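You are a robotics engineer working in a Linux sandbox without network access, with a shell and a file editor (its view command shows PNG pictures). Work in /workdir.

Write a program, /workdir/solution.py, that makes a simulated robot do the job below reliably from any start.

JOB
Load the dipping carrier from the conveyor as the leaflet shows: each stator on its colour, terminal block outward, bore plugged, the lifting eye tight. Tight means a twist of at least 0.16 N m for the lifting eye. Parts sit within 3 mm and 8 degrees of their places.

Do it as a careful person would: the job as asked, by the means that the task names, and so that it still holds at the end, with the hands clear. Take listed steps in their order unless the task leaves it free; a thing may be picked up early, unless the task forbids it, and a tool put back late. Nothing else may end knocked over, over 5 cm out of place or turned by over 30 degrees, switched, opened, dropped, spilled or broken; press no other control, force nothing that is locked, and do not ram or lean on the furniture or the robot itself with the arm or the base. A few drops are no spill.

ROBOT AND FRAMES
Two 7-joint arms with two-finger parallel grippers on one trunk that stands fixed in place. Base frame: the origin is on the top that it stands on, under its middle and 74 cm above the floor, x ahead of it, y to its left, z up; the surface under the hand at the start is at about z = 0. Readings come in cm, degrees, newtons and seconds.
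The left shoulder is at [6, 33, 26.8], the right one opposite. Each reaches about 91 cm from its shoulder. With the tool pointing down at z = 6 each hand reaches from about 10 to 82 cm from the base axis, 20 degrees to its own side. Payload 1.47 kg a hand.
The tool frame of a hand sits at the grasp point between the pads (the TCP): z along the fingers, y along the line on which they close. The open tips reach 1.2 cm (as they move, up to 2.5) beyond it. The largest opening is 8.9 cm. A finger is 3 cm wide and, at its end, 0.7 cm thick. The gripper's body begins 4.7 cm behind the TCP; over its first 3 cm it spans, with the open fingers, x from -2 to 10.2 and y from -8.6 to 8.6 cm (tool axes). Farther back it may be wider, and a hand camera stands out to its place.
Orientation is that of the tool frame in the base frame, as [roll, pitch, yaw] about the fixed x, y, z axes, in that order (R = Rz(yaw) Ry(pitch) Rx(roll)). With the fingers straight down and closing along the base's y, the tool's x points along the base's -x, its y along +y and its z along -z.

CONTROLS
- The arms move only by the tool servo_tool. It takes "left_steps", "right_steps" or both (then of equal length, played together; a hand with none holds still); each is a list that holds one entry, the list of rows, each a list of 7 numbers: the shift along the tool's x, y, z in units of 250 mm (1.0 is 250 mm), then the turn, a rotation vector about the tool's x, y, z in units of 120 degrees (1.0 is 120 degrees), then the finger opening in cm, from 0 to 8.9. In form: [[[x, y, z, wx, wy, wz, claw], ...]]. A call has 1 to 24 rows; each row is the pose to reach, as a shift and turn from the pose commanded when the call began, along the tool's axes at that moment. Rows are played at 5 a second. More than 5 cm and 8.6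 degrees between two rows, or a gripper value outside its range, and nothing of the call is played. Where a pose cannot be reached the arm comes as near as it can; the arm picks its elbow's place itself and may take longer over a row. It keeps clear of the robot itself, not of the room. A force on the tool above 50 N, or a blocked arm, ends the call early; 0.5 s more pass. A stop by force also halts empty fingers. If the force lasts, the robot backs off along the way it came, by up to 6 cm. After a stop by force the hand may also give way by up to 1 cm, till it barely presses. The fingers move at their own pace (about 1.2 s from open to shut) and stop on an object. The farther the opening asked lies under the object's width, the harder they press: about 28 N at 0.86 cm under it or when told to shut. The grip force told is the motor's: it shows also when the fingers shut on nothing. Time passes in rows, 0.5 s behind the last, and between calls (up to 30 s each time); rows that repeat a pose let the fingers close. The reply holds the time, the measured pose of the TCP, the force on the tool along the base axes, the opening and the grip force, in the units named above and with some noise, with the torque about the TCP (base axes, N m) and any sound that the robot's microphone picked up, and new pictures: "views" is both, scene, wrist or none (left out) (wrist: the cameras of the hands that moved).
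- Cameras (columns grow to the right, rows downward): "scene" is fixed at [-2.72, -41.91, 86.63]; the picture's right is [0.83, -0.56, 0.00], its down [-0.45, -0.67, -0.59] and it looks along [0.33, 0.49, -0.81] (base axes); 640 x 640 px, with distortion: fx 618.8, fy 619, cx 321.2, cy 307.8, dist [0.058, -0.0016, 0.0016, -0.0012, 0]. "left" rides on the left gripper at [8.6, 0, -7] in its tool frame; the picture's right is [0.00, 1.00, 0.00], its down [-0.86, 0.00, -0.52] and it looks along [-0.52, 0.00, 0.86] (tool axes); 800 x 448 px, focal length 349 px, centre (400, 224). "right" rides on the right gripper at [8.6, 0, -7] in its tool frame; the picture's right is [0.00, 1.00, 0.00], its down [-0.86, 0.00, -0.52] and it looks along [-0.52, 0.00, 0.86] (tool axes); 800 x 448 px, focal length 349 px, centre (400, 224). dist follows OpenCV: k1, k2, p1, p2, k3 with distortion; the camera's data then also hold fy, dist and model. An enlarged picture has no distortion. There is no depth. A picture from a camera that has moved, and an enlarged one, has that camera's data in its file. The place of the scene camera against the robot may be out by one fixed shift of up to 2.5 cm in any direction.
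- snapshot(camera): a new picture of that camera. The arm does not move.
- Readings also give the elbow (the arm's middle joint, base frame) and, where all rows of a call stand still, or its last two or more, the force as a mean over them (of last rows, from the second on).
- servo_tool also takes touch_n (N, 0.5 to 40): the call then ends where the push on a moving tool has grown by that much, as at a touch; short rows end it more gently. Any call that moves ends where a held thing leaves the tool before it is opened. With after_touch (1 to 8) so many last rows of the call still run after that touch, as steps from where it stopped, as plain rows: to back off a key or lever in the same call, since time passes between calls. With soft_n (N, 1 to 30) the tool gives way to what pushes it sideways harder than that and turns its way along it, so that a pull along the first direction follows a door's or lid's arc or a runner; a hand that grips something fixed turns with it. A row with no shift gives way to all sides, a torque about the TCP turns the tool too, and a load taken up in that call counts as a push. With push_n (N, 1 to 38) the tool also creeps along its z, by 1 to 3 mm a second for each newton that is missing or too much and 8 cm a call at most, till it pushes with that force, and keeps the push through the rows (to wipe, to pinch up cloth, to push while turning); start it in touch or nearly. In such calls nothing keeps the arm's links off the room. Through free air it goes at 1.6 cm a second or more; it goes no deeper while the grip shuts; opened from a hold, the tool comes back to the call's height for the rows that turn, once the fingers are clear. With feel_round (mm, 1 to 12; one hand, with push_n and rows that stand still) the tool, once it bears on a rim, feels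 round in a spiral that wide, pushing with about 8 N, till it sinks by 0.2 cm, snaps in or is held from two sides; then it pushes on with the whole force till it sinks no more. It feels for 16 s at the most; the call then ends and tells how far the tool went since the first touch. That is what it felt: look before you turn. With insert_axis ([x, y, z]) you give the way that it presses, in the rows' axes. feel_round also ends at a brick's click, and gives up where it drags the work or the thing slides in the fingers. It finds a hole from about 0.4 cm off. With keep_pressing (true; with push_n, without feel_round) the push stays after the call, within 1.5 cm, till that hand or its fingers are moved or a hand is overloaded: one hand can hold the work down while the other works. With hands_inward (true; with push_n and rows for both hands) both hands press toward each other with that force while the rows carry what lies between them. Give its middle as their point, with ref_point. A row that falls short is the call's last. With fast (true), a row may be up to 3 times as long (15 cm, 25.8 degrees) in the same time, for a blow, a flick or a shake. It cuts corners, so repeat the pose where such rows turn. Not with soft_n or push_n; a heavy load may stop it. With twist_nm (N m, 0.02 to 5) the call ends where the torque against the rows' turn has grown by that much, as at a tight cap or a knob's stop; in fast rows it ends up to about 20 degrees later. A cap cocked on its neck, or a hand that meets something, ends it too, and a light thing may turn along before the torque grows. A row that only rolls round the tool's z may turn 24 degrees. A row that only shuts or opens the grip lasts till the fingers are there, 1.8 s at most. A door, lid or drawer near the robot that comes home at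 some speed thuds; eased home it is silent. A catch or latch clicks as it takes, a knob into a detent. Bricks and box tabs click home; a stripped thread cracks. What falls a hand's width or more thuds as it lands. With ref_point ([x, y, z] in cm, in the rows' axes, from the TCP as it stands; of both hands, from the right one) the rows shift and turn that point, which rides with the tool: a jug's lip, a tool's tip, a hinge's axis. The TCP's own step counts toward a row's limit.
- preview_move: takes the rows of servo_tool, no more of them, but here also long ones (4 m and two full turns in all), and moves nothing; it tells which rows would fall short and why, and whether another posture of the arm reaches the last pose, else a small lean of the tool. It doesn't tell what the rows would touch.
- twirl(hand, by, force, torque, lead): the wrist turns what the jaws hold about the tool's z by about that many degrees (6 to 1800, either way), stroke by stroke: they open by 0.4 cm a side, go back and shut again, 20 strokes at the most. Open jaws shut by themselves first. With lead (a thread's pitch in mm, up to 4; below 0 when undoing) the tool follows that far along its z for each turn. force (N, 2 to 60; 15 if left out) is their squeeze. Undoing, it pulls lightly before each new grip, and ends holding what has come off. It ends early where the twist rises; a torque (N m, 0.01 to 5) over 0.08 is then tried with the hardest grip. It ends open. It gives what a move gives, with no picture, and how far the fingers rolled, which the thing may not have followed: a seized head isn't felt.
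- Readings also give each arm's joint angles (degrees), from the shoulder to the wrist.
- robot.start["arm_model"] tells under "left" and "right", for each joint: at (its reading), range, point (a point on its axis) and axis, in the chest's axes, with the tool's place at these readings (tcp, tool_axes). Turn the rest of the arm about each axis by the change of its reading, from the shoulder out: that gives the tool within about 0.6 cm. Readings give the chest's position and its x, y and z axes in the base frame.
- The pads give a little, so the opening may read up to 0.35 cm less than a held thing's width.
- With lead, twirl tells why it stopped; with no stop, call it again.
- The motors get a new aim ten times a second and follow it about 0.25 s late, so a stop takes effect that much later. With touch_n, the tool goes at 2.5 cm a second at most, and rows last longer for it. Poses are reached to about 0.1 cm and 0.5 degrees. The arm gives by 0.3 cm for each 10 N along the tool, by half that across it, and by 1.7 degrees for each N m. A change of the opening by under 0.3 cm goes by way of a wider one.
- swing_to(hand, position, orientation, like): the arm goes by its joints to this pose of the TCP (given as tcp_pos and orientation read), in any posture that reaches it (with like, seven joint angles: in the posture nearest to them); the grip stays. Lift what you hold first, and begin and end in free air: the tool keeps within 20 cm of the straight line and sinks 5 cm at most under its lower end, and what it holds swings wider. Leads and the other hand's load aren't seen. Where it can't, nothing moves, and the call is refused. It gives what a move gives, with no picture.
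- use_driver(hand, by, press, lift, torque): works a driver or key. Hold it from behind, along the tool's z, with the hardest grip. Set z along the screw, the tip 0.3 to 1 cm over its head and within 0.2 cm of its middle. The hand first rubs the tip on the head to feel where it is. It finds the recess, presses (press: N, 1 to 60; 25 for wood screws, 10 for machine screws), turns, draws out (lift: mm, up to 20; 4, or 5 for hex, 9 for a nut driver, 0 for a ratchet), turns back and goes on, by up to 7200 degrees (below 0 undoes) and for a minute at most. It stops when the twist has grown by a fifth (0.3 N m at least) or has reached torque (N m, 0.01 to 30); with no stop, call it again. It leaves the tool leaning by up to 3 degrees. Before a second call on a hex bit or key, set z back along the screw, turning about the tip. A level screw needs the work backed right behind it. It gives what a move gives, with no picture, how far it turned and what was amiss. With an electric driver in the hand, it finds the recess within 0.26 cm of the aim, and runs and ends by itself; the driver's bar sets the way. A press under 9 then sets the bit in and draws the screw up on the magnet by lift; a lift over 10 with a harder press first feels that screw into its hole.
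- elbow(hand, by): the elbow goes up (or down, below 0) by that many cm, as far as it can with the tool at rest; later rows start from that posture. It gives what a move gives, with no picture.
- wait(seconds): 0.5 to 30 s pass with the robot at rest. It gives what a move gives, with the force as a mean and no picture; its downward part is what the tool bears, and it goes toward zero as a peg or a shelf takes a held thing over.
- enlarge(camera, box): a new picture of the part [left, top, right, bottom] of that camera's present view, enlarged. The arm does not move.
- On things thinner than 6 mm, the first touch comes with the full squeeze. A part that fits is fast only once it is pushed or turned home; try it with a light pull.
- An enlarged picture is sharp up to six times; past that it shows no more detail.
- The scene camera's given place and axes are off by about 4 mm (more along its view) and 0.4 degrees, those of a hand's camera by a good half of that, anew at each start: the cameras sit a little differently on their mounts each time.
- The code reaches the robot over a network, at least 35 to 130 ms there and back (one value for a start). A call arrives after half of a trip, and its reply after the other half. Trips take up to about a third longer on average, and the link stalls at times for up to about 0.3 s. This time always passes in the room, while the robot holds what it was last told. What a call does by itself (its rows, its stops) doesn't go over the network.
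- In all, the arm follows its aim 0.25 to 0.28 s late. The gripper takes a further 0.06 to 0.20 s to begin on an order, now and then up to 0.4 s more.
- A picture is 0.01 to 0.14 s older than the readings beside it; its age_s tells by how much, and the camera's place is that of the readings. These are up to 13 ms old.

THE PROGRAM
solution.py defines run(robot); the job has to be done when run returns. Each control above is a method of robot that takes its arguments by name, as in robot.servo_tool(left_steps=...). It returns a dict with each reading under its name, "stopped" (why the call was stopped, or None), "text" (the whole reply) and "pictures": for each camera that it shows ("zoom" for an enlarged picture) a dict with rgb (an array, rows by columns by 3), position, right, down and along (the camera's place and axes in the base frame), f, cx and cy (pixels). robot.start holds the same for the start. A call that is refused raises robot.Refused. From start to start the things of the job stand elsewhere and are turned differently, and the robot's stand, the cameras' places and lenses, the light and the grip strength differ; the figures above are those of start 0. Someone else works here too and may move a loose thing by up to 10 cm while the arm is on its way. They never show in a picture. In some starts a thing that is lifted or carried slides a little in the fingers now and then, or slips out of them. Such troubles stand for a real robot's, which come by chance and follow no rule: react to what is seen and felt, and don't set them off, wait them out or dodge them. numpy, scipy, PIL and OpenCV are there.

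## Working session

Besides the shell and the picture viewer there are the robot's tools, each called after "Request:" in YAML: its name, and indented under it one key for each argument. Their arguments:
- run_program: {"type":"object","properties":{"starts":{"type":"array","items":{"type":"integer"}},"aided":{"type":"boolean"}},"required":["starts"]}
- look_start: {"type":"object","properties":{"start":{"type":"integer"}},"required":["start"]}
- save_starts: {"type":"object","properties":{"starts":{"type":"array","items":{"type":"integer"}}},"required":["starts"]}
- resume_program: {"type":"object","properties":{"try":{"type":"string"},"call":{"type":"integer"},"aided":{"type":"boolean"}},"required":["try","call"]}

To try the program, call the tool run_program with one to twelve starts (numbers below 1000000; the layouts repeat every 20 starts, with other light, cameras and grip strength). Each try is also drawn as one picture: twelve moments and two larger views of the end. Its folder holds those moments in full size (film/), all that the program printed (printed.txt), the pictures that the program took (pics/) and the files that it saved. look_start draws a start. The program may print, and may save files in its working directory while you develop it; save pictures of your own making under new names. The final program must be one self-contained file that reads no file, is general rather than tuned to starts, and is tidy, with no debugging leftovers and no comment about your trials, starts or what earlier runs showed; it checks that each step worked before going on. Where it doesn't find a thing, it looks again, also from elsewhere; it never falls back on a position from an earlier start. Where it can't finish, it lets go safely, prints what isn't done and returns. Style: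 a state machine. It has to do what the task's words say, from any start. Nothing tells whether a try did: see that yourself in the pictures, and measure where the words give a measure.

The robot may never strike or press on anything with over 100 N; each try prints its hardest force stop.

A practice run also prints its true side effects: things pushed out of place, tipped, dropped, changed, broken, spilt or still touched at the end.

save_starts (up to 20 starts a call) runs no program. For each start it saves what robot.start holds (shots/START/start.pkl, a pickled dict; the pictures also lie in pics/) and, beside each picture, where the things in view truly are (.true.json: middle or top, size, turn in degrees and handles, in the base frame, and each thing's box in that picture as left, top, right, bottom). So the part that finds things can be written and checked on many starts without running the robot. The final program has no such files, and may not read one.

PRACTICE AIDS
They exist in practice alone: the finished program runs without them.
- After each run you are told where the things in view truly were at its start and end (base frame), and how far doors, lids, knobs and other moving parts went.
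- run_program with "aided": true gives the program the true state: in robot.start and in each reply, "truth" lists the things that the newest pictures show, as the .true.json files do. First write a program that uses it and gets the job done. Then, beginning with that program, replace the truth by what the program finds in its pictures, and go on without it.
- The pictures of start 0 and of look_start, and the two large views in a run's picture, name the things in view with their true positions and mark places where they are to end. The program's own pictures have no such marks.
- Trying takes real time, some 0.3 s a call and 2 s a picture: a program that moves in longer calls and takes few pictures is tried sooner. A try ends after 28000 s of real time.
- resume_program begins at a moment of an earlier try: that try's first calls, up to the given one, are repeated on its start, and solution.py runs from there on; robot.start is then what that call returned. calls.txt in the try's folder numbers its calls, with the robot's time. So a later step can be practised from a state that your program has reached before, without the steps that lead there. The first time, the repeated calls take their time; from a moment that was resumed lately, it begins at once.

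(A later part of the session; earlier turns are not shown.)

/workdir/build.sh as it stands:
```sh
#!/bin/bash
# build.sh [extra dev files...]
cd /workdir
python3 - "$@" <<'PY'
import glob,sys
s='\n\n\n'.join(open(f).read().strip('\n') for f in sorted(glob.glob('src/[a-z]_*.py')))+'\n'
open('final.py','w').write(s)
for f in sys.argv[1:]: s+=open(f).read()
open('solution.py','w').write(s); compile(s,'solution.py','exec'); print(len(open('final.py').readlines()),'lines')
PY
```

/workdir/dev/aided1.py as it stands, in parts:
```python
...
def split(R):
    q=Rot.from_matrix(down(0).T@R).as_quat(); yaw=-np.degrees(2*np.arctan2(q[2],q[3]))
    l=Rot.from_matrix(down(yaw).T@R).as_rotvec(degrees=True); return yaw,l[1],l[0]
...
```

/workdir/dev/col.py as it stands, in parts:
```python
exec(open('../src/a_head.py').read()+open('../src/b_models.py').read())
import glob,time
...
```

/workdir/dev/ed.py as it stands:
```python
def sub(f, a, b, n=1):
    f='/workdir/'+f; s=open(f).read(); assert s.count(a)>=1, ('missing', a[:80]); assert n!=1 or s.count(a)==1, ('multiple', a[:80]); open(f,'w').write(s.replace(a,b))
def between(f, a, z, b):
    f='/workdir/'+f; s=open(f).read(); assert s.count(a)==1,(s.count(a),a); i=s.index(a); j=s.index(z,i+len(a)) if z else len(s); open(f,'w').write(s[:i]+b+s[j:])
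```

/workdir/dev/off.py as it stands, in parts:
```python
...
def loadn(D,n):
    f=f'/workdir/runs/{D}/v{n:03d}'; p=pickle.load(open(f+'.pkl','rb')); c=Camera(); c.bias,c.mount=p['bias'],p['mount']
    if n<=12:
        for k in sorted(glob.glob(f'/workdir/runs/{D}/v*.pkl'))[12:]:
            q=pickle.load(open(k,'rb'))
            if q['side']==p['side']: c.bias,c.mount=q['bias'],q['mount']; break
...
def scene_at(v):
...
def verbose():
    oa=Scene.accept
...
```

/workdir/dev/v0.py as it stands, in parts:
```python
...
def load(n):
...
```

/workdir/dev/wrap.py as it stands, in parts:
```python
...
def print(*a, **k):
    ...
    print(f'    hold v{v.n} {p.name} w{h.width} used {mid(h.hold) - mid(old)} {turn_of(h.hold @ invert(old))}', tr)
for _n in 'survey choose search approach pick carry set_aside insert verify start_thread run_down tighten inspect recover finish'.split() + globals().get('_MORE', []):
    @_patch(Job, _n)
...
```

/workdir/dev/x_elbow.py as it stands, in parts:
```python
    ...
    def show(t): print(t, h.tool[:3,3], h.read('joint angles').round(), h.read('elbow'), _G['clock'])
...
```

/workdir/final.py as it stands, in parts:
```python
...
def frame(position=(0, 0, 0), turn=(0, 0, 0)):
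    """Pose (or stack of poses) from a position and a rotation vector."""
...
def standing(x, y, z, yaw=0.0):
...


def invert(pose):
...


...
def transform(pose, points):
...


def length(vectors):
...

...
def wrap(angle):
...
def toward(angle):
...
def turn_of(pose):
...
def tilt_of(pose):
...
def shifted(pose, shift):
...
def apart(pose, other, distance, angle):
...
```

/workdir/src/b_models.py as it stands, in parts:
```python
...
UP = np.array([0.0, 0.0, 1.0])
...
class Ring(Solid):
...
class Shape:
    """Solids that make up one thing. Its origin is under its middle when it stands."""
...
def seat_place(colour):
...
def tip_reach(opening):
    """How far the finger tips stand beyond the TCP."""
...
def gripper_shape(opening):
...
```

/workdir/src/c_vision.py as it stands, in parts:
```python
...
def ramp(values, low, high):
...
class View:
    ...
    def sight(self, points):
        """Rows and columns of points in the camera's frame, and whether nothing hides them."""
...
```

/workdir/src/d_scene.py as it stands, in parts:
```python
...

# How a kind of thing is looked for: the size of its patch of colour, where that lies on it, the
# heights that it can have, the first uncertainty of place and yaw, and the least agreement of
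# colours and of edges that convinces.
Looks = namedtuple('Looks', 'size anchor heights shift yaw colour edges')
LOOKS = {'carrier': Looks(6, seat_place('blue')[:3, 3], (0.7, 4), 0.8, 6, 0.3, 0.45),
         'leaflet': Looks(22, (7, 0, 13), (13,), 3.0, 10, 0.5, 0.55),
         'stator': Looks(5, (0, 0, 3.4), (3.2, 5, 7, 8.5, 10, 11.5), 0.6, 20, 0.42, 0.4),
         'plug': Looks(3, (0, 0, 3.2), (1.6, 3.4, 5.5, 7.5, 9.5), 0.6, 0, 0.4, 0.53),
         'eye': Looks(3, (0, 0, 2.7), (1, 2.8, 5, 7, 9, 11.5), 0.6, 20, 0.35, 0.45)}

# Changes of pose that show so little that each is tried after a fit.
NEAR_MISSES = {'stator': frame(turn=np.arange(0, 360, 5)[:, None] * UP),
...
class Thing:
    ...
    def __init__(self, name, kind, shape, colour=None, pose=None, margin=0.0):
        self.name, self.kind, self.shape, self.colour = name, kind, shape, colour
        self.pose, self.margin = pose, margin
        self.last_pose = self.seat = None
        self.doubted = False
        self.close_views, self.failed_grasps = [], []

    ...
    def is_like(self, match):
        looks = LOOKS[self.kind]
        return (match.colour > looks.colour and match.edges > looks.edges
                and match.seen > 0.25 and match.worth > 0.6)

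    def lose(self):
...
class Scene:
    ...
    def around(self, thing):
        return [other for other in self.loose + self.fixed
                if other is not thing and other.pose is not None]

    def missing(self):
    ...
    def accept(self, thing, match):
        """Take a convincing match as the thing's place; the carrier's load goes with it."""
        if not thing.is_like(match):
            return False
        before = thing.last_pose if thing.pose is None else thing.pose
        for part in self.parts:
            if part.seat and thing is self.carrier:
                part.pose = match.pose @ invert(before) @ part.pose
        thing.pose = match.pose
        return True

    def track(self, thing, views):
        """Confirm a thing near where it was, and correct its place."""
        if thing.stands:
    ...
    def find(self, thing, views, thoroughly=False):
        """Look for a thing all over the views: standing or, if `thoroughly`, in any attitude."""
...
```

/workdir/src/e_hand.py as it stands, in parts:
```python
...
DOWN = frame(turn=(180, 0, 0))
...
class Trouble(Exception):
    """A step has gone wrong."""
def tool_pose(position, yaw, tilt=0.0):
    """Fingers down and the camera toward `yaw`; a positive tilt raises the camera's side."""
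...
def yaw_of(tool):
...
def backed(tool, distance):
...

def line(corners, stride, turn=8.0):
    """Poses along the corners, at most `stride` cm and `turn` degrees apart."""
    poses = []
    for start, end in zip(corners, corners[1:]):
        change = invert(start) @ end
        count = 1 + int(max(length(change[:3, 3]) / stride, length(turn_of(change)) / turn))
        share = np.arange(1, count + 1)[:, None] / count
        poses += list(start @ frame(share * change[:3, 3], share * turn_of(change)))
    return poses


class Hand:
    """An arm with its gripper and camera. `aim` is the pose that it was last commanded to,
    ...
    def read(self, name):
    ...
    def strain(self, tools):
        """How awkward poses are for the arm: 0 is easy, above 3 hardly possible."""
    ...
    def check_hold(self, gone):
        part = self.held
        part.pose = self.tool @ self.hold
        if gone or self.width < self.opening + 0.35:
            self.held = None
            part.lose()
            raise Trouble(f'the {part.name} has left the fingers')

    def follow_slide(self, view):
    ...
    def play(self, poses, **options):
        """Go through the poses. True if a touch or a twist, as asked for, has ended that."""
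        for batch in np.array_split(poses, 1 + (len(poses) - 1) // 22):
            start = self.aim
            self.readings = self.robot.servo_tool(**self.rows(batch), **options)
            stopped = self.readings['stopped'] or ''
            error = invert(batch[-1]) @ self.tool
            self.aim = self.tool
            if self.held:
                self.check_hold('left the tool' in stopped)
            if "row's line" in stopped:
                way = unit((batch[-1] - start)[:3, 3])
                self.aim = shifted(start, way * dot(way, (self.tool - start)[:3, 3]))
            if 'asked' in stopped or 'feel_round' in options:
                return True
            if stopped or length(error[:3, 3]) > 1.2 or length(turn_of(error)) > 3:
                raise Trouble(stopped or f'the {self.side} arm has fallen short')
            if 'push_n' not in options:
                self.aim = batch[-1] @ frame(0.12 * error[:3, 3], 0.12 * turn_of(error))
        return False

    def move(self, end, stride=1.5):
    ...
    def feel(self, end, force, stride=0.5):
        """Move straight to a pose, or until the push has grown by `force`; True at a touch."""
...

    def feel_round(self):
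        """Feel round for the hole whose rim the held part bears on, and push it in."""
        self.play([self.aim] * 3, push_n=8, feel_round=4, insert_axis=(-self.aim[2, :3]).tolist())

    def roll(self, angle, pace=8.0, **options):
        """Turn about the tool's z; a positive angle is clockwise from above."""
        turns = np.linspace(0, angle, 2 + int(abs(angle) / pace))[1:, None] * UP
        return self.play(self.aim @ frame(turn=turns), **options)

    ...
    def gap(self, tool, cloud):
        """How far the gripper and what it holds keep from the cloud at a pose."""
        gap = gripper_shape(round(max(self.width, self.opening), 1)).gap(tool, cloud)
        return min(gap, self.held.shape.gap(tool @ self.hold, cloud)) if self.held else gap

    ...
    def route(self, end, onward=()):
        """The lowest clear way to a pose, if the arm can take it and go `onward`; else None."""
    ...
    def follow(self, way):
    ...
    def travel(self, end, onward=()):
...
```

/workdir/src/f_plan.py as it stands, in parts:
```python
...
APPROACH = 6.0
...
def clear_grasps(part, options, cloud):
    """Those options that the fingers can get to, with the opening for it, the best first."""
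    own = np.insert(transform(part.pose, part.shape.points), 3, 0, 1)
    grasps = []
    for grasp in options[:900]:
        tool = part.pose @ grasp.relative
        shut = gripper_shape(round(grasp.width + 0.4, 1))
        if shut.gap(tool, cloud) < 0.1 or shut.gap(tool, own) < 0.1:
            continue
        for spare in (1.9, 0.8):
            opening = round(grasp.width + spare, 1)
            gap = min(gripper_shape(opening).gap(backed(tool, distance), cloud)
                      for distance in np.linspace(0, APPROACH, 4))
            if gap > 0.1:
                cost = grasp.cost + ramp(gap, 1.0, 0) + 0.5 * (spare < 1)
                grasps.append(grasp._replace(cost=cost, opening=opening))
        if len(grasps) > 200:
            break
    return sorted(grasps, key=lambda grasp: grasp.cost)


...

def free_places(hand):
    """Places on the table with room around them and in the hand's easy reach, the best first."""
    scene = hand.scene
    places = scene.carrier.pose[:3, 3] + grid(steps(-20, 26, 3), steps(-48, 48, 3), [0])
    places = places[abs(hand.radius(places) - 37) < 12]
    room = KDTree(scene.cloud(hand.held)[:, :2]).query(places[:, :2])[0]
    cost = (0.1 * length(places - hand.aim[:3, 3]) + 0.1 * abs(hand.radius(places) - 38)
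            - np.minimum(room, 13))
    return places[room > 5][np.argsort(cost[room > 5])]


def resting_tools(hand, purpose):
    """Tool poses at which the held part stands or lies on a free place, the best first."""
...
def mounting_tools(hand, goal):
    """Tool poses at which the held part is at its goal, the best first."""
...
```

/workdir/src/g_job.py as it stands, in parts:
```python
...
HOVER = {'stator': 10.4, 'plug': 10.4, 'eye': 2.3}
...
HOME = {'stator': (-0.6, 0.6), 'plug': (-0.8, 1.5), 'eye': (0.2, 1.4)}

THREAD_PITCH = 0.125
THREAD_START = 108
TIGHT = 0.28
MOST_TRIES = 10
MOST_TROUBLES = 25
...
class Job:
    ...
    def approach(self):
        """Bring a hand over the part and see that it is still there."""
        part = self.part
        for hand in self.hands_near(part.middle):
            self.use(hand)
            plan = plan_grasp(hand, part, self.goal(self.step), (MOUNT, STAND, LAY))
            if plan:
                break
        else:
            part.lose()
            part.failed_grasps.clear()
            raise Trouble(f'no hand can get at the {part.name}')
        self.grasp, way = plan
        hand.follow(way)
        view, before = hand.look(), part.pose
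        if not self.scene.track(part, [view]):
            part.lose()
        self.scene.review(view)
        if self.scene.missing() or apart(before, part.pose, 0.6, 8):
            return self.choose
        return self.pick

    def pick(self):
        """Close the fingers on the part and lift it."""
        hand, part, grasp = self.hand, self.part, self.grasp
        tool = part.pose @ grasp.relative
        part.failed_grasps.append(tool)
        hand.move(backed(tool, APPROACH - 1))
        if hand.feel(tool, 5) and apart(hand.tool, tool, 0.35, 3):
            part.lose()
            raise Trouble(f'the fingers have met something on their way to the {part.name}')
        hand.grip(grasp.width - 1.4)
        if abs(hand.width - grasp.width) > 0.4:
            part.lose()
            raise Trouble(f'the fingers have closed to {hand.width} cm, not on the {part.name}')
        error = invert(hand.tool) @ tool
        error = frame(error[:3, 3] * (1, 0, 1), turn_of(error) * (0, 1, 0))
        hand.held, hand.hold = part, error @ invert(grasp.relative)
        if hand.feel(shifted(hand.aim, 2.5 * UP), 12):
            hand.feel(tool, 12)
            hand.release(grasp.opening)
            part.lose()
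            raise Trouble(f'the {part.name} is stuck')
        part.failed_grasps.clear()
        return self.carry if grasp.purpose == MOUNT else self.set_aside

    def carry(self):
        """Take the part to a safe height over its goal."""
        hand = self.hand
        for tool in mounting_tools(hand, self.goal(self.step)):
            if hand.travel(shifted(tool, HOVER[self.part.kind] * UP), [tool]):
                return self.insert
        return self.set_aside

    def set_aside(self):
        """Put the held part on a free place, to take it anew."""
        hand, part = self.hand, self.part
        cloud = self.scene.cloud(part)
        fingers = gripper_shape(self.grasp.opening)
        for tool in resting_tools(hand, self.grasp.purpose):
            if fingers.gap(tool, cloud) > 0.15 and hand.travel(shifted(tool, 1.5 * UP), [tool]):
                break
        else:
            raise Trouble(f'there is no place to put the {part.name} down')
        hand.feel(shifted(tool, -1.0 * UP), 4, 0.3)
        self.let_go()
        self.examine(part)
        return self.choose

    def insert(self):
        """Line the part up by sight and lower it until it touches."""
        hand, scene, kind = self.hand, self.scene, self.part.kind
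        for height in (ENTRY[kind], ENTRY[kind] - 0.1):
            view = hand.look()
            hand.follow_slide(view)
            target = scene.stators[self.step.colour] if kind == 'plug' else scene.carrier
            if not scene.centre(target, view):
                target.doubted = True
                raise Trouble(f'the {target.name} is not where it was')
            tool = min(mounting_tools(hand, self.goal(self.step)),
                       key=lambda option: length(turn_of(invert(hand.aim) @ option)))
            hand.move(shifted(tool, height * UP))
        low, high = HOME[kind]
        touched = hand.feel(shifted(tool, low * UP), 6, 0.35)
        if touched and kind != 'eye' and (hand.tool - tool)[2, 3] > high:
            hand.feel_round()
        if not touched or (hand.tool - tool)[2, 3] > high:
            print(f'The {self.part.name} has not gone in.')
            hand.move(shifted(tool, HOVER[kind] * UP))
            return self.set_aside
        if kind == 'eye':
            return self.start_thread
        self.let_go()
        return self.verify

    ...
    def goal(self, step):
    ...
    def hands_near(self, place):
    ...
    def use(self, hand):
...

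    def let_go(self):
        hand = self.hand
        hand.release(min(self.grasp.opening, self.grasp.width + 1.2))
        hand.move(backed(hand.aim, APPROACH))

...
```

View /workdir/pics/o.png

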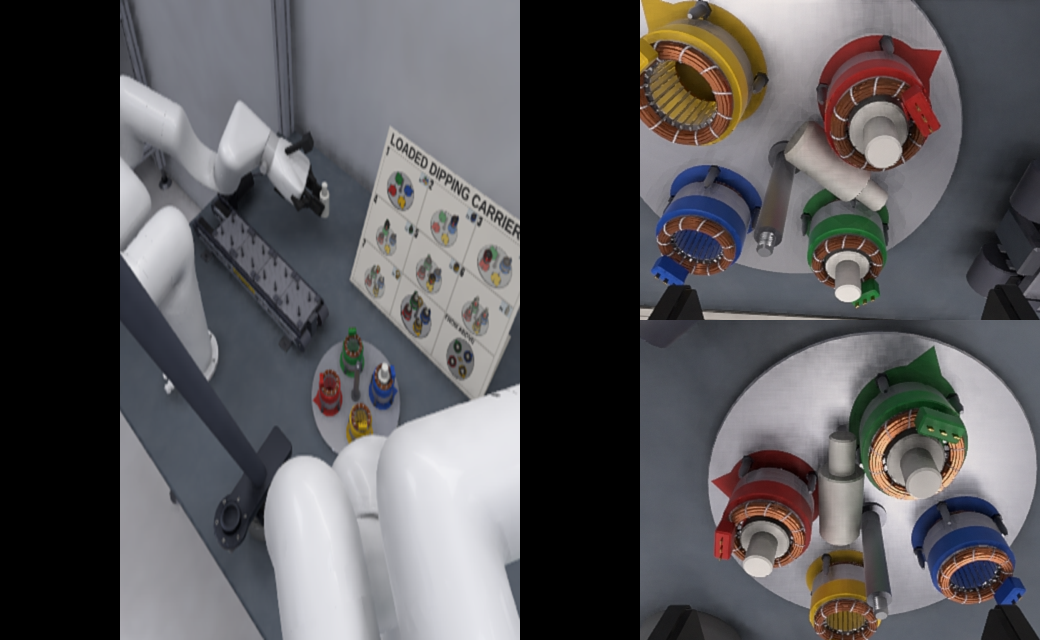

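```bash
cd /workdir && python3 - <<'EOF'
import sys; sys.path.insert(0,'dev')
from ed import *
G='src/g_job.py'; E='src/e_hand.py'; D='src/d_scene.py'; W='dev/wrap.py'; F='src/f_plan.py'; C='src/c_vision.py'; B='src/b_models.py'
# wrist
open(B,'a').write('''

# Wherever the arm's wrist can be; it stands off to one side of the tool's axis.
WRIST = Shape([Ring(7.6, 11.5, place=frame(-24.7 * UP))], 2.0)
''')
sub(E,"""def line(corners""","""def tool_gap(tool, opening, cloud):
    \"\"\"How far the gripper, and the wrist when it hangs low, keep from the cloud and the table.\"\"\"
    gap = gripper_shape(round(opening, 1)).gap(tool, cloud)
    return min(gap, WRIST.gap(tool, cloud)) if tilt_of(tool @ DOWN) > 35 else gap


def line(corners""")
sub(E,"gap = gripper_shape(round(max(self.width, self.opening), 1)).gap(tool, cloud)","gap = tool_gap(tool, max(self.width, self.opening), cloud)")
sub(F,"gap = min(gripper_shape(opening).gap(backed(tool, distance), cloud)","gap = min(tool_gap(backed(tool, distance), opening, cloud)")
between(E,"    def feel_round(self):","    def roll(","")
sub(E," or 'feel_round' in options","")
for f in (D,F,G): sub(f,"failed_grasps","failed_tools",0)
between(G,"        fingers = gripper_shape(self.grasp.opening)","        self.let_go()\n        self.examine","""        for tool in resting_tools(hand, self.grasp.purpose):
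            fresh = all(apart(other, tool, 10, 45) for other in part.failed_tools)
            if fresh and tool_gap(tool, self.grasp.opening, cloud) > 0.15:
                way = hand.route(shifted(tool, 1.5 * UP), [tool])
                if way:
                    break
        else:
            raise Trouble(f'there is no place to put the {part.name} down')
        part.failed_tools.append(tool)
        hand.follow(way)
        hand.feel(shifted(tool, -1.0 * UP), 4, 0.3)
        part.failed_tools.clear()
""")
# insertion retries
between(G,"        low, high = HOME[kind]\n","        if kind == 'eye':","""        if not self.lower_home(tool):
            print(f'The {self.part.name} has not gone in.')
            hand.move(shifted(tool, HOVER[kind] * UP))
            return self.set_aside
""")
sub(G,"""    def let_go(self):""","""    def lower_home(self, tool):
        \"\"\"Lower the held part till it touches; if that is too early, try a little to the sides.\"\"\"
        hand, (low, high) = self.hand, HOME[self.part.kind]
        touched = hand.feel(shifted(tool, low * UP), 6, 0.35)
        for offset in SIDESTEPS:
            height = (hand.tool - tool)[2, 3]
            if height < high:
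                return touched
            hand.move(shifted(tool, offset + (height + 0.5) * UP))
            touched = hand.feel(shifted(tool, offset + low * UP), 7, 0.35)
        return False

    def let_go(self):""")
sub(G,"\nTHREAD_PITCH =","SIDESTEPS = [*0.13 * toward(np.arange(0, 360, 90)), *0.28 * toward(np.arange(0, 360, 45))]\n\nTHREAD_PITCH =")
sub(G,"""        for tool in mounting_tools(hand, self.goal(self.step)):
            if hand.travel(shifted(tool, HOVER[self.part.kind] * UP), [tool]):
""","""        for tool in mounting_tools(hand, self.goal(self.step)):
            there = length((tool - hand.aim)[:2, 3]) < 0.5 and not apart(tool, hand.aim, 4, 45)
            if there or hand.travel(shifted(tool, HOVER[self.part.kind] * UP), [tool]):
""")
# plug spin, seen threshold, last pose
sub(D,"""        thing.pose = match.pose
        return True
""","""        thing.pose = match.pose
        if thing.kind == 'plug' and before is not None:  # Its spin doesn't show.
            thing.pose = match.pose @ frame(turn=-turn_of(invert(before) @ match.pose) * UP)
        return True
""")
sub(D,"and match.seen > 0.25 and match.worth > 0.6)","and match.seen > looks.seen and match.worth > 0.6)")
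between(D,"# How a kind of thing is looked for","# Changes of pose","""# How a kind of thing is looked for: the size of its patch of colour, where that lies on it, the
# heights that it can have, the first uncertainty of place and yaw, and what convinces: the least
# agreement of colours and of edges, and the least share of its outline in sight.
Looks = namedtuple('Looks', 'size anchor heights shift yaw colour edges seen')
LOOKS = {'carrier': Looks(6, seat_place('blue')[:3, 3], (0.7, 4), 0.8, 6, 0.3, 0.45, 0.12),
         'leaflet': Looks(22, (7, 0, 13), (13,), 3.0, 10, 0.5, 0.55, 0.25),
         'stator': Looks(5, (0, 0, 3.4), (3.2, 5, 7, 8.5, 10, 11.5), 0.6, 20, 0.36, 0.38, 0.25),
         'plug': Looks(3, (0, 0, 3.2), (1.6, 3.4, 5.5, 7.5, 9.5), 0.6, 0, 0.3, 0.53, 0.25),
         'eye': Looks(3, (0, 0, 2.7), (1, 2.8, 5, 7, 9, 11.5), 0.6, 20, 0.35, 0.45, 0.25)}

""")
sub(G,"MOST_TRIES = 10","MOST_TRIES = 14")
# drag
sub(F,"""def free_places(hand):""","""def drag_shifts(part, cloud):
    \"\"\"Level shifts that the part is free to make, the one into the most room first.\"\"\"
    walls = cloud[cloud[:, 2] > transform(part.pose, part.shape.points)[:, 2].min() + 0.6]
    least = min(part.shape.gap(shifted(part.pose, 0.3 * UP), walls), 0) - 0.3
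    nearest_wall, options = KDTree(walls[:, :2]), []
    for direction in toward(np.arange(0, 360, 10)):
        for distance in np.arange(0.5, 8.1, 0.5):
            shift = distance * direction
            if part.shape.gap(shifted(part.pose, shift + 0.3 * UP), walls) < least:
                break
            if distance in (3, 5, 8):
                options.append((nearest_wall.query((part.middle + shift)[:2])[0], shift))
    return [shift for _, shift in sorted(options, key=lambda option: -option[0])]


def plan_drag(hand, part):
    \"\"\"Where the shut fingers can press on the part, the shift to drag it by, and the way there.\"\"\"
    cloud, points = hand.scene.cloud(part), transform(part.pose, part.shape.points)
    top = points[points[:, 2] > points[:, 2].max() - 0.15]
    tips = [top.mean(0), *(top.mean(0) + 2 * top[[top[:, 2].argmax(), 0, -1]]) / 3]
    tools = np.array([shifted(backed(tool_pose(tip, yaw, tilt), tip_reach(0)),
                              1.5 * abs(np.sin(np.radians(tilt))) * UP)
                      for tip in tips for yaw in range(0, 360, 15) for tilt in range(-40, 41, 20)])
    tools = np.array([tool for tool in tools if tool_gap(tool, 0, cloud) > 0.1]).reshape(-1, 4, 4)
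    for shift in drag_shifts(part, cloud)[:20] if len(tools) else ():
        gaps = np.array([min(tool_gap(pose, 0, cloud) for pose in
                             line([backed(tool, APPROACH), tool, shifted(tool, shift)], 1.5))
                         for tool in tools])
        cost = hand.strain(tools) + 2 * ramp(gaps, 0.8, 0)
        for tool in tools[gaps > 0.1][np.argsort(cost[gaps > 0.1])][:6]:
            way = hand.route(backed(tool, APPROACH), [tool, shifted(tool, shift)])
            if way:
                return tool, shift, way
    return None


def free_places(hand):""")
between(G,"""            part.lose()
            part.failed_tools.clear()
            raise Trouble(f'no hand""","        self.grasp, way = plan","""            return self.dislodge
""")
sub(G,"""    def pick(self):""","""    def dislodge(self):
        \"\"\"Press the shut fingers on a part that can't be gripped, and drag it into more room.\"\"\"
        part = self.part
        part.failed_tools.clear()
        part.doubted = True
        for hand in self.hands_near(part.middle):
            self.use(hand)
            hand.opening = 0
            plan = plan_drag(hand, part)
            if plan:
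                break
        else:
            raise Trouble(f'no hand can get at the {part.name}')
        tool, shift, way = plan
        hand.follow(way)
        if hand.feel(backed(tool, -0.6), 4):
            hand.play(line([hand.aim, shifted(hand.aim, shift)], 0.4), push_n=5, touch_n=14)
        part.pose = shifted(part.pose, (hand.tool - tool)[:3, 3] * (1, 1, 0))
        hand.move(backed(hand.aim, APPROACH))
        return self.choose

    def pick(self):""")
sub(W,"approach pick","approach dislodge pick")
EOF
./build.sh dev/wrap.py; cd dev; cat > fake.py <<'EOF'
class Fake:
    Refused=KeyError
    def __init__(s):
        s.start={}
        for h,y in (('left',54),('right',-54)): s.start.update({h+'_tcp_pos':[26,y,33],h+'_orientation':[180,0,np.sign(y)*45],h+'_grip_width':8.9,h+'_joint angles':[0]*7})
    def preview_move(s,**k): return {'text':''}
EOF
cat > t7.py <<'EOF'
from off import *
exec(open('fake.py').read())
v=loadn('015_start1',128); sc=scene_at(v); p=min(sc.plugs,key=lambda p:length(p.middle-(22.7,8.6,2)))
print(np.array(drag_shifts(p,sc.cloud(p))[:5]))
for side in ('left','right'):
    h=Hand(Fake(),side,sc); h.opening=0; t0=time.time(); r=plan_drag(h,p); print(time.time()-t0)
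    if r: print(r[0][:3,3],yaw_of(r[0]),tilt_of(r[0]@DOWN),r[1],tool_gap(r[0],0,sc.cloud(p)))
verbose()
V=[loadn('015_start12',n) for n in (98,99,100)]; sc=scene_at(V[0]); sc.carrier.last_pose=standing(33,0,0); print(sc.find(sc.carrier,V,True))
sc=Scene(); sc.TR=V[0].truth;  print(sc.find(sc.carrier,V,True))
EOF
python3 t7.py
```

```text
1704 lines
[[-1.93 -2.3   0.  ]
 [-1.5  -2.6   0.  ]]
5.631873369216919
[23.43  9.84  6.23] -105.00000000000001 20.00000000000001 [-1.5 -2.6  0. ] 0.16296273577545153
5.775750160217285
[23.43  9.84  6.23] 75.0 20.00000000000001 [-1.5 -2.6  0. ] 0.16296273577545503
False
    ok carrier (32.99,0.01,-0.00) yaw 0.0 tilt 0.0 c0.51 e0.65 s3.0 w0.93 13.6 err [-0.01  0.01 -0.05] yaw -90.0 tilt 0
True
```

```bash
cd /workdir && python3 - <<'EOF'
import sys; sys.path.insert(0,'dev')
from ed import *
G='src/g_job.py'; E='src/e_hand.py'; D='src/d_scene.py'; W='dev/wrap.py'; F='src/f_plan.py'; C='src/c_vision.py'; B='src/b_models.py'
between(F,"def drag_shifts(part, cloud):","def plan_drag","""def drag_shifts(part, cloud):
    \"\"\"Level shifts along gaps as wide as the part, the one into the most room first.\"\"\"
    floor = transform(part.pose, part.shape.points)[:, 2].min()
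    walls = KDTree(cloud[cloud[:, 2] > floor + 0.9, :2])
    shifts = toward(np.arange(0, 360, 10))[:, None] * np.arange(0, 10.1, 0.5)[:, None]
    room = walls.query((part.middle + shifts)[..., :2])[0]
    free = np.minimum.accumulate(room, 1) > min(room[0, 0], min(part.shape.size) / 2) - 0.2
    ends = np.s_[:, 8::6]
    return shifts[ends][free[ends]][np.argsort(-room[ends][free[ends]])]


""")
sub(D,"""        return [other for other in self.loose + self.fixed
                if other is not thing and other.pose is not None]
""","""        \"\"\"The other things whose places are known.\"\"\"
        return [other for other in self.loose + self.fixed if other is not thing
                and other.pose is not None and not (other.seat and self.carrier.pose is None)]
""")
EOF
./build.sh dev/wrap.py; cd dev; python3 t7.py; grep -n "" ../runs/015_start1/calls.txt | sed -n '566,572p' | cut -c1-100; wc -l ../runs/015_start1/calls.txt; grep -E "^\[|TESTDROP" ../runs/015_start1/log.txt | grep -A5 "TESTDROP plug" | cut -c1-80
```

```text
1701 lines
[[ 1.22  6.89  0.  ]
 [ 2.39  6.58  0.  ]
 [ 0.69  3.94  0.  ]
 [-2.57 -3.06  0.  ]
 [ 1.37  3.76  0.  ]]
3.8371517658233643
[23.   10.    6.25] -90.00000000000001 20.00000000000001 [1.22 6.89 0.  ] 0.7941705517115365
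4.024770259857178
[23.    9.18  5.88] 75.0 0.0 [1.22 6.89 0.  ] 0.5018169399036275
False
    ok carrier (32.99,0.01,-0.00) yaw 0.0 tilt 0.0 c0.51 e0.65 s3.0 w0.93 10.0 err [-0.01  0.01 -0.05] yaw -90.0 tilt 0
True
566:566 1172.2 s snapshot
567:567 1172.4 s preview_move
568:568 1176.8 s servo_tool
569:569 1176.9 s snapshot
570:570 1182.0 s preview_move
571:571 1186.4 s servo_tool
572:572 1189.8 s servo_tool
779 ../runs/015_start1/calls.txt
    TESTDROP plug [19.98  6.38 19.48]
[321 t601 cpu90] RECOVER plug red
[324 t604 cpu90] SEARCH plug red
[349 t666 cpu105] APPROACH plug green
[352 t674 cpu106] PICK plug green
[356 t682 cpu106] CARRY plug green
--
    TESTDROP plug [ 23.3  -12.77  16.98]
[400 t761 cpu117] RECOVER plug red
[403 t764 cpu117] SEARCH plug red
[422 t794 cpu120] APPROACH plug red
[425 t801 cpu121] PICK plug red
[429 t809 cpu121] SET_ASIDE plug red
```

```bash
cd /workdir && cat > dev/mkres.py <<'EOF'
# mkres.py RUN VIEW : writes dev/x_res.py, which restores the scene of that view for a resumed try
from off import *
D,n=sys.argv[1],int(sys.argv[2]); v=loadn(D,n); sc=scene_at(v); cams={}
for k in range(1,n+1):
    p=pickle.load(open(f'{v.D}/v{k:03d}.pkl','rb')); cams[p['side']]=(p['bias'].tolist(),p['mount'].tolist())
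for side,k in (('right',1),('left',7)):
    c=loadn(D,k).camera; cams[side]=(c.bias.tolist(),c.mount.tolist())
L=lambda T: None if T is None else T.tolist()
open('/workdir/dev/x_res.py','w').write(f'''

def _setup(job):
    sc = job.scene
    for t, T in zip(sc.loose + [sc.conveyor], {[L(t.pose) for t in sc.loose+[sc.conveyor]]}): t.pose = None if T is None else np.array(T)
    for h in job.hands:
        h.camera.bias, h.camera.mount = map(np.array, {cams}[h.side]); h.camera.calibrated = True
        if h.side == {v.p['side']!r}: job.hand = h
    job.survey = job.choose
''')
snaps=[l.split()[0] for l in open(v.D+'/calls.txt') if 'snapshot' in l]; print('call',snaps[n-1])
EOF
cd dev; python3 mkres.py 015_start1 128; cd ..; ./build.sh dev/x_res.py dev/wrap.py; grep -E "^\[|TESTDROP|left the" runs/015_start1/log.txt | awk '/^\[429/{f=1} f' | head -16 | cut -c1-100
```

```text
call 569
1701 lines
[429 t809 cpu121] SET_ASIDE plug red
[446 t840 cpu122] APPROACH plug red
[450 t849 cpu122] PICK plug red
[454 t857 cpu122] SET_ASIDE plug red
[473 t893 cpu124] APPROACH plug red
[476 t900 cpu125] PICK plug red
[480 t909 cpu125] CARRY plug red
[483 t916 cpu125] INSERT plug red
[490 t928 cpu126] VERIFY plug red
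[491 t928 cpu126] APPROACH plug yellow
[494 t934 cpu127] SEARCH plug yellow
[569 t1177 cpu287] APPROACH plug blue
[571 t1186 cpu293] RECOVER plug blue
[574 t1191 cpu293] SEARCH plug blue
[594 t1234 cpu307] APPROACH plug blue
[597 t1247 cpu313] RECOVER plug blue
```

```bash
cd /workdir && ls && wc -l src/*.py && cat build.sh && cat src/a_head.py
```

```text
build.sh
dev
final.py
pics
runs
shots
solution.py
src
start0
tab.py
  115 src/a_head.py
  232 src/b_models.py
  275 src/c_vision.py
  230 src/d_scene.py
  282 src/e_hand.py
  164 src/f_plan.py
  393 src/g_job.py
 1691 total
#!/bin/bash
# build.sh [extra dev files...]
cd /workdir
python3 - "$@" <<'PY'
import glob,sys
s='\n\n\n'.join(open(f).read().strip('\n') for f in sorted(glob.glob('src/[a-z]_*.py')))+'\n'
open('final.py','w').write(s)
for f in sys.argv[1:]: s+=open(f).read()
open('solution.py','w').write(s); compile(s,'solution.py','exec'); print(len(open('final.py').readlines()),'lines')
PY
"""Load the dipping carrier: four stators, a plug in each bore, then the lifting eye.

Things are found by fitting their shapes to the hand cameras' pictures. A state machine
(class Job) takes the leaflet's steps in order and checks each by touch and by sight.
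Lengths are in cm, angles in degrees, and poses are 4 x 4 matrices in the base frame.
"""
from collections import Counter, namedtuple
from contextlib import suppress
from copy import copy
from functools import lru_cache

import cv2
import numpy as np
from scipy import ndimage
from scipy.optimize import least_squares
from scipy.spatial import KDTree
from scipy.spatial.transform import Rotation

# The leaflet's order, with each seat's bearing on the carrier.
SEATS = {'blue': -45, 'red': 135, 'green': 45, 'yellow': -135}
SEAT_RADIUS = 6.8
PLATE_TOP = 0.7
PIN_HEIGHT = 2.2
POST_TOP = 8.8
STUD_TOP = 9.9
PALLET_TOP = 6.3
PALLET_PITCH = 8.85
LEVELS = (0.0, PLATE_TOP, PALLET_TOP)
TABLE = ((-12, 78), (-70, 80))

CAMERA_PLACE = (8.56, 0.0, -7.0)
CAMERA_PITCH = 31.13
SHOULDERS = {'left': np.array([6.0, 33.0]), 'right': np.array([6.0, -33.0])}
WIDEST = 8.9


# ---------------------------------------------------------------- geometry

def frame(position=(0, 0, 0), turn=(0, 0, 0)):
    """Pose (or stack of poses) from a position and a rotation vector."""
    position, turn = np.broadcast_arrays(np.asarray(position, float), np.asarray(turn, float))
    pose = np.tile(np.eye(4), position.shape[:-1] + (1, 1))
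    pose[..., :3, :3] = Rotation.from_rotvec(np.radians(turn)).as_matrix()
    pose[..., :3, 3] = position
    return pose


def standing(x, y, z, yaw=0.0):
    return frame((x, y, z), (0, 0, yaw))


def invert(pose):
    return np.linalg.inv(pose)


def rotate(pose, vectors):
    return vectors @ np.swapaxes(pose[..., :3, :3], -1, -2)


def transform(pose, points):
    return rotate(pose, np.atleast_2d(points)) + pose[..., None, :3, 3]


def length(vectors):
    return np.sqrt(dot(vectors, vectors))


def dot(a, b):
    return np.einsum('...i,...i', a, b)


def unit(vectors):
    return vectors / np.maximum(length(vectors), 1e-9)[..., None]


def wrap(angle):
    return (angle + 180.0) % 360.0 - 180.0


def bearing(vector):
    return np.degrees(np.arctan2(vector[1], vector[0]))


def toward(angle):
    angle = np.radians(angle)
    return np.stack([np.cos(angle), np.sin(angle), np.zeros_like(angle)], -1)


def turn_of(pose):
    return Rotation.from_matrix(pose[:3, :3]).as_rotvec(degrees=True)


def tilt_of(pose):
    return np.degrees(np.arccos(np.clip(pose[..., 2, 2], -1, 1)))


def shifted(pose, shift):
    return frame(shift) @ pose


def apart(pose, other, distance, angle):
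    change = invert(pose) @ other
    return length(change[:3, 3]) > distance or length(turn_of(change)) > angle


def steps(low, high, spacing):
    """Midpoints of equal cells, about `spacing` long, that fill the range."""
    count = max(1, round((high - low) / spacing))
    return low + (np.arange(count) + 0.5) * (high - low) / count


def grid(*axes):
    return np.stack(np.meshgrid(*axes, indexing='ij'), -1).reshape(-1, len(axes))
```

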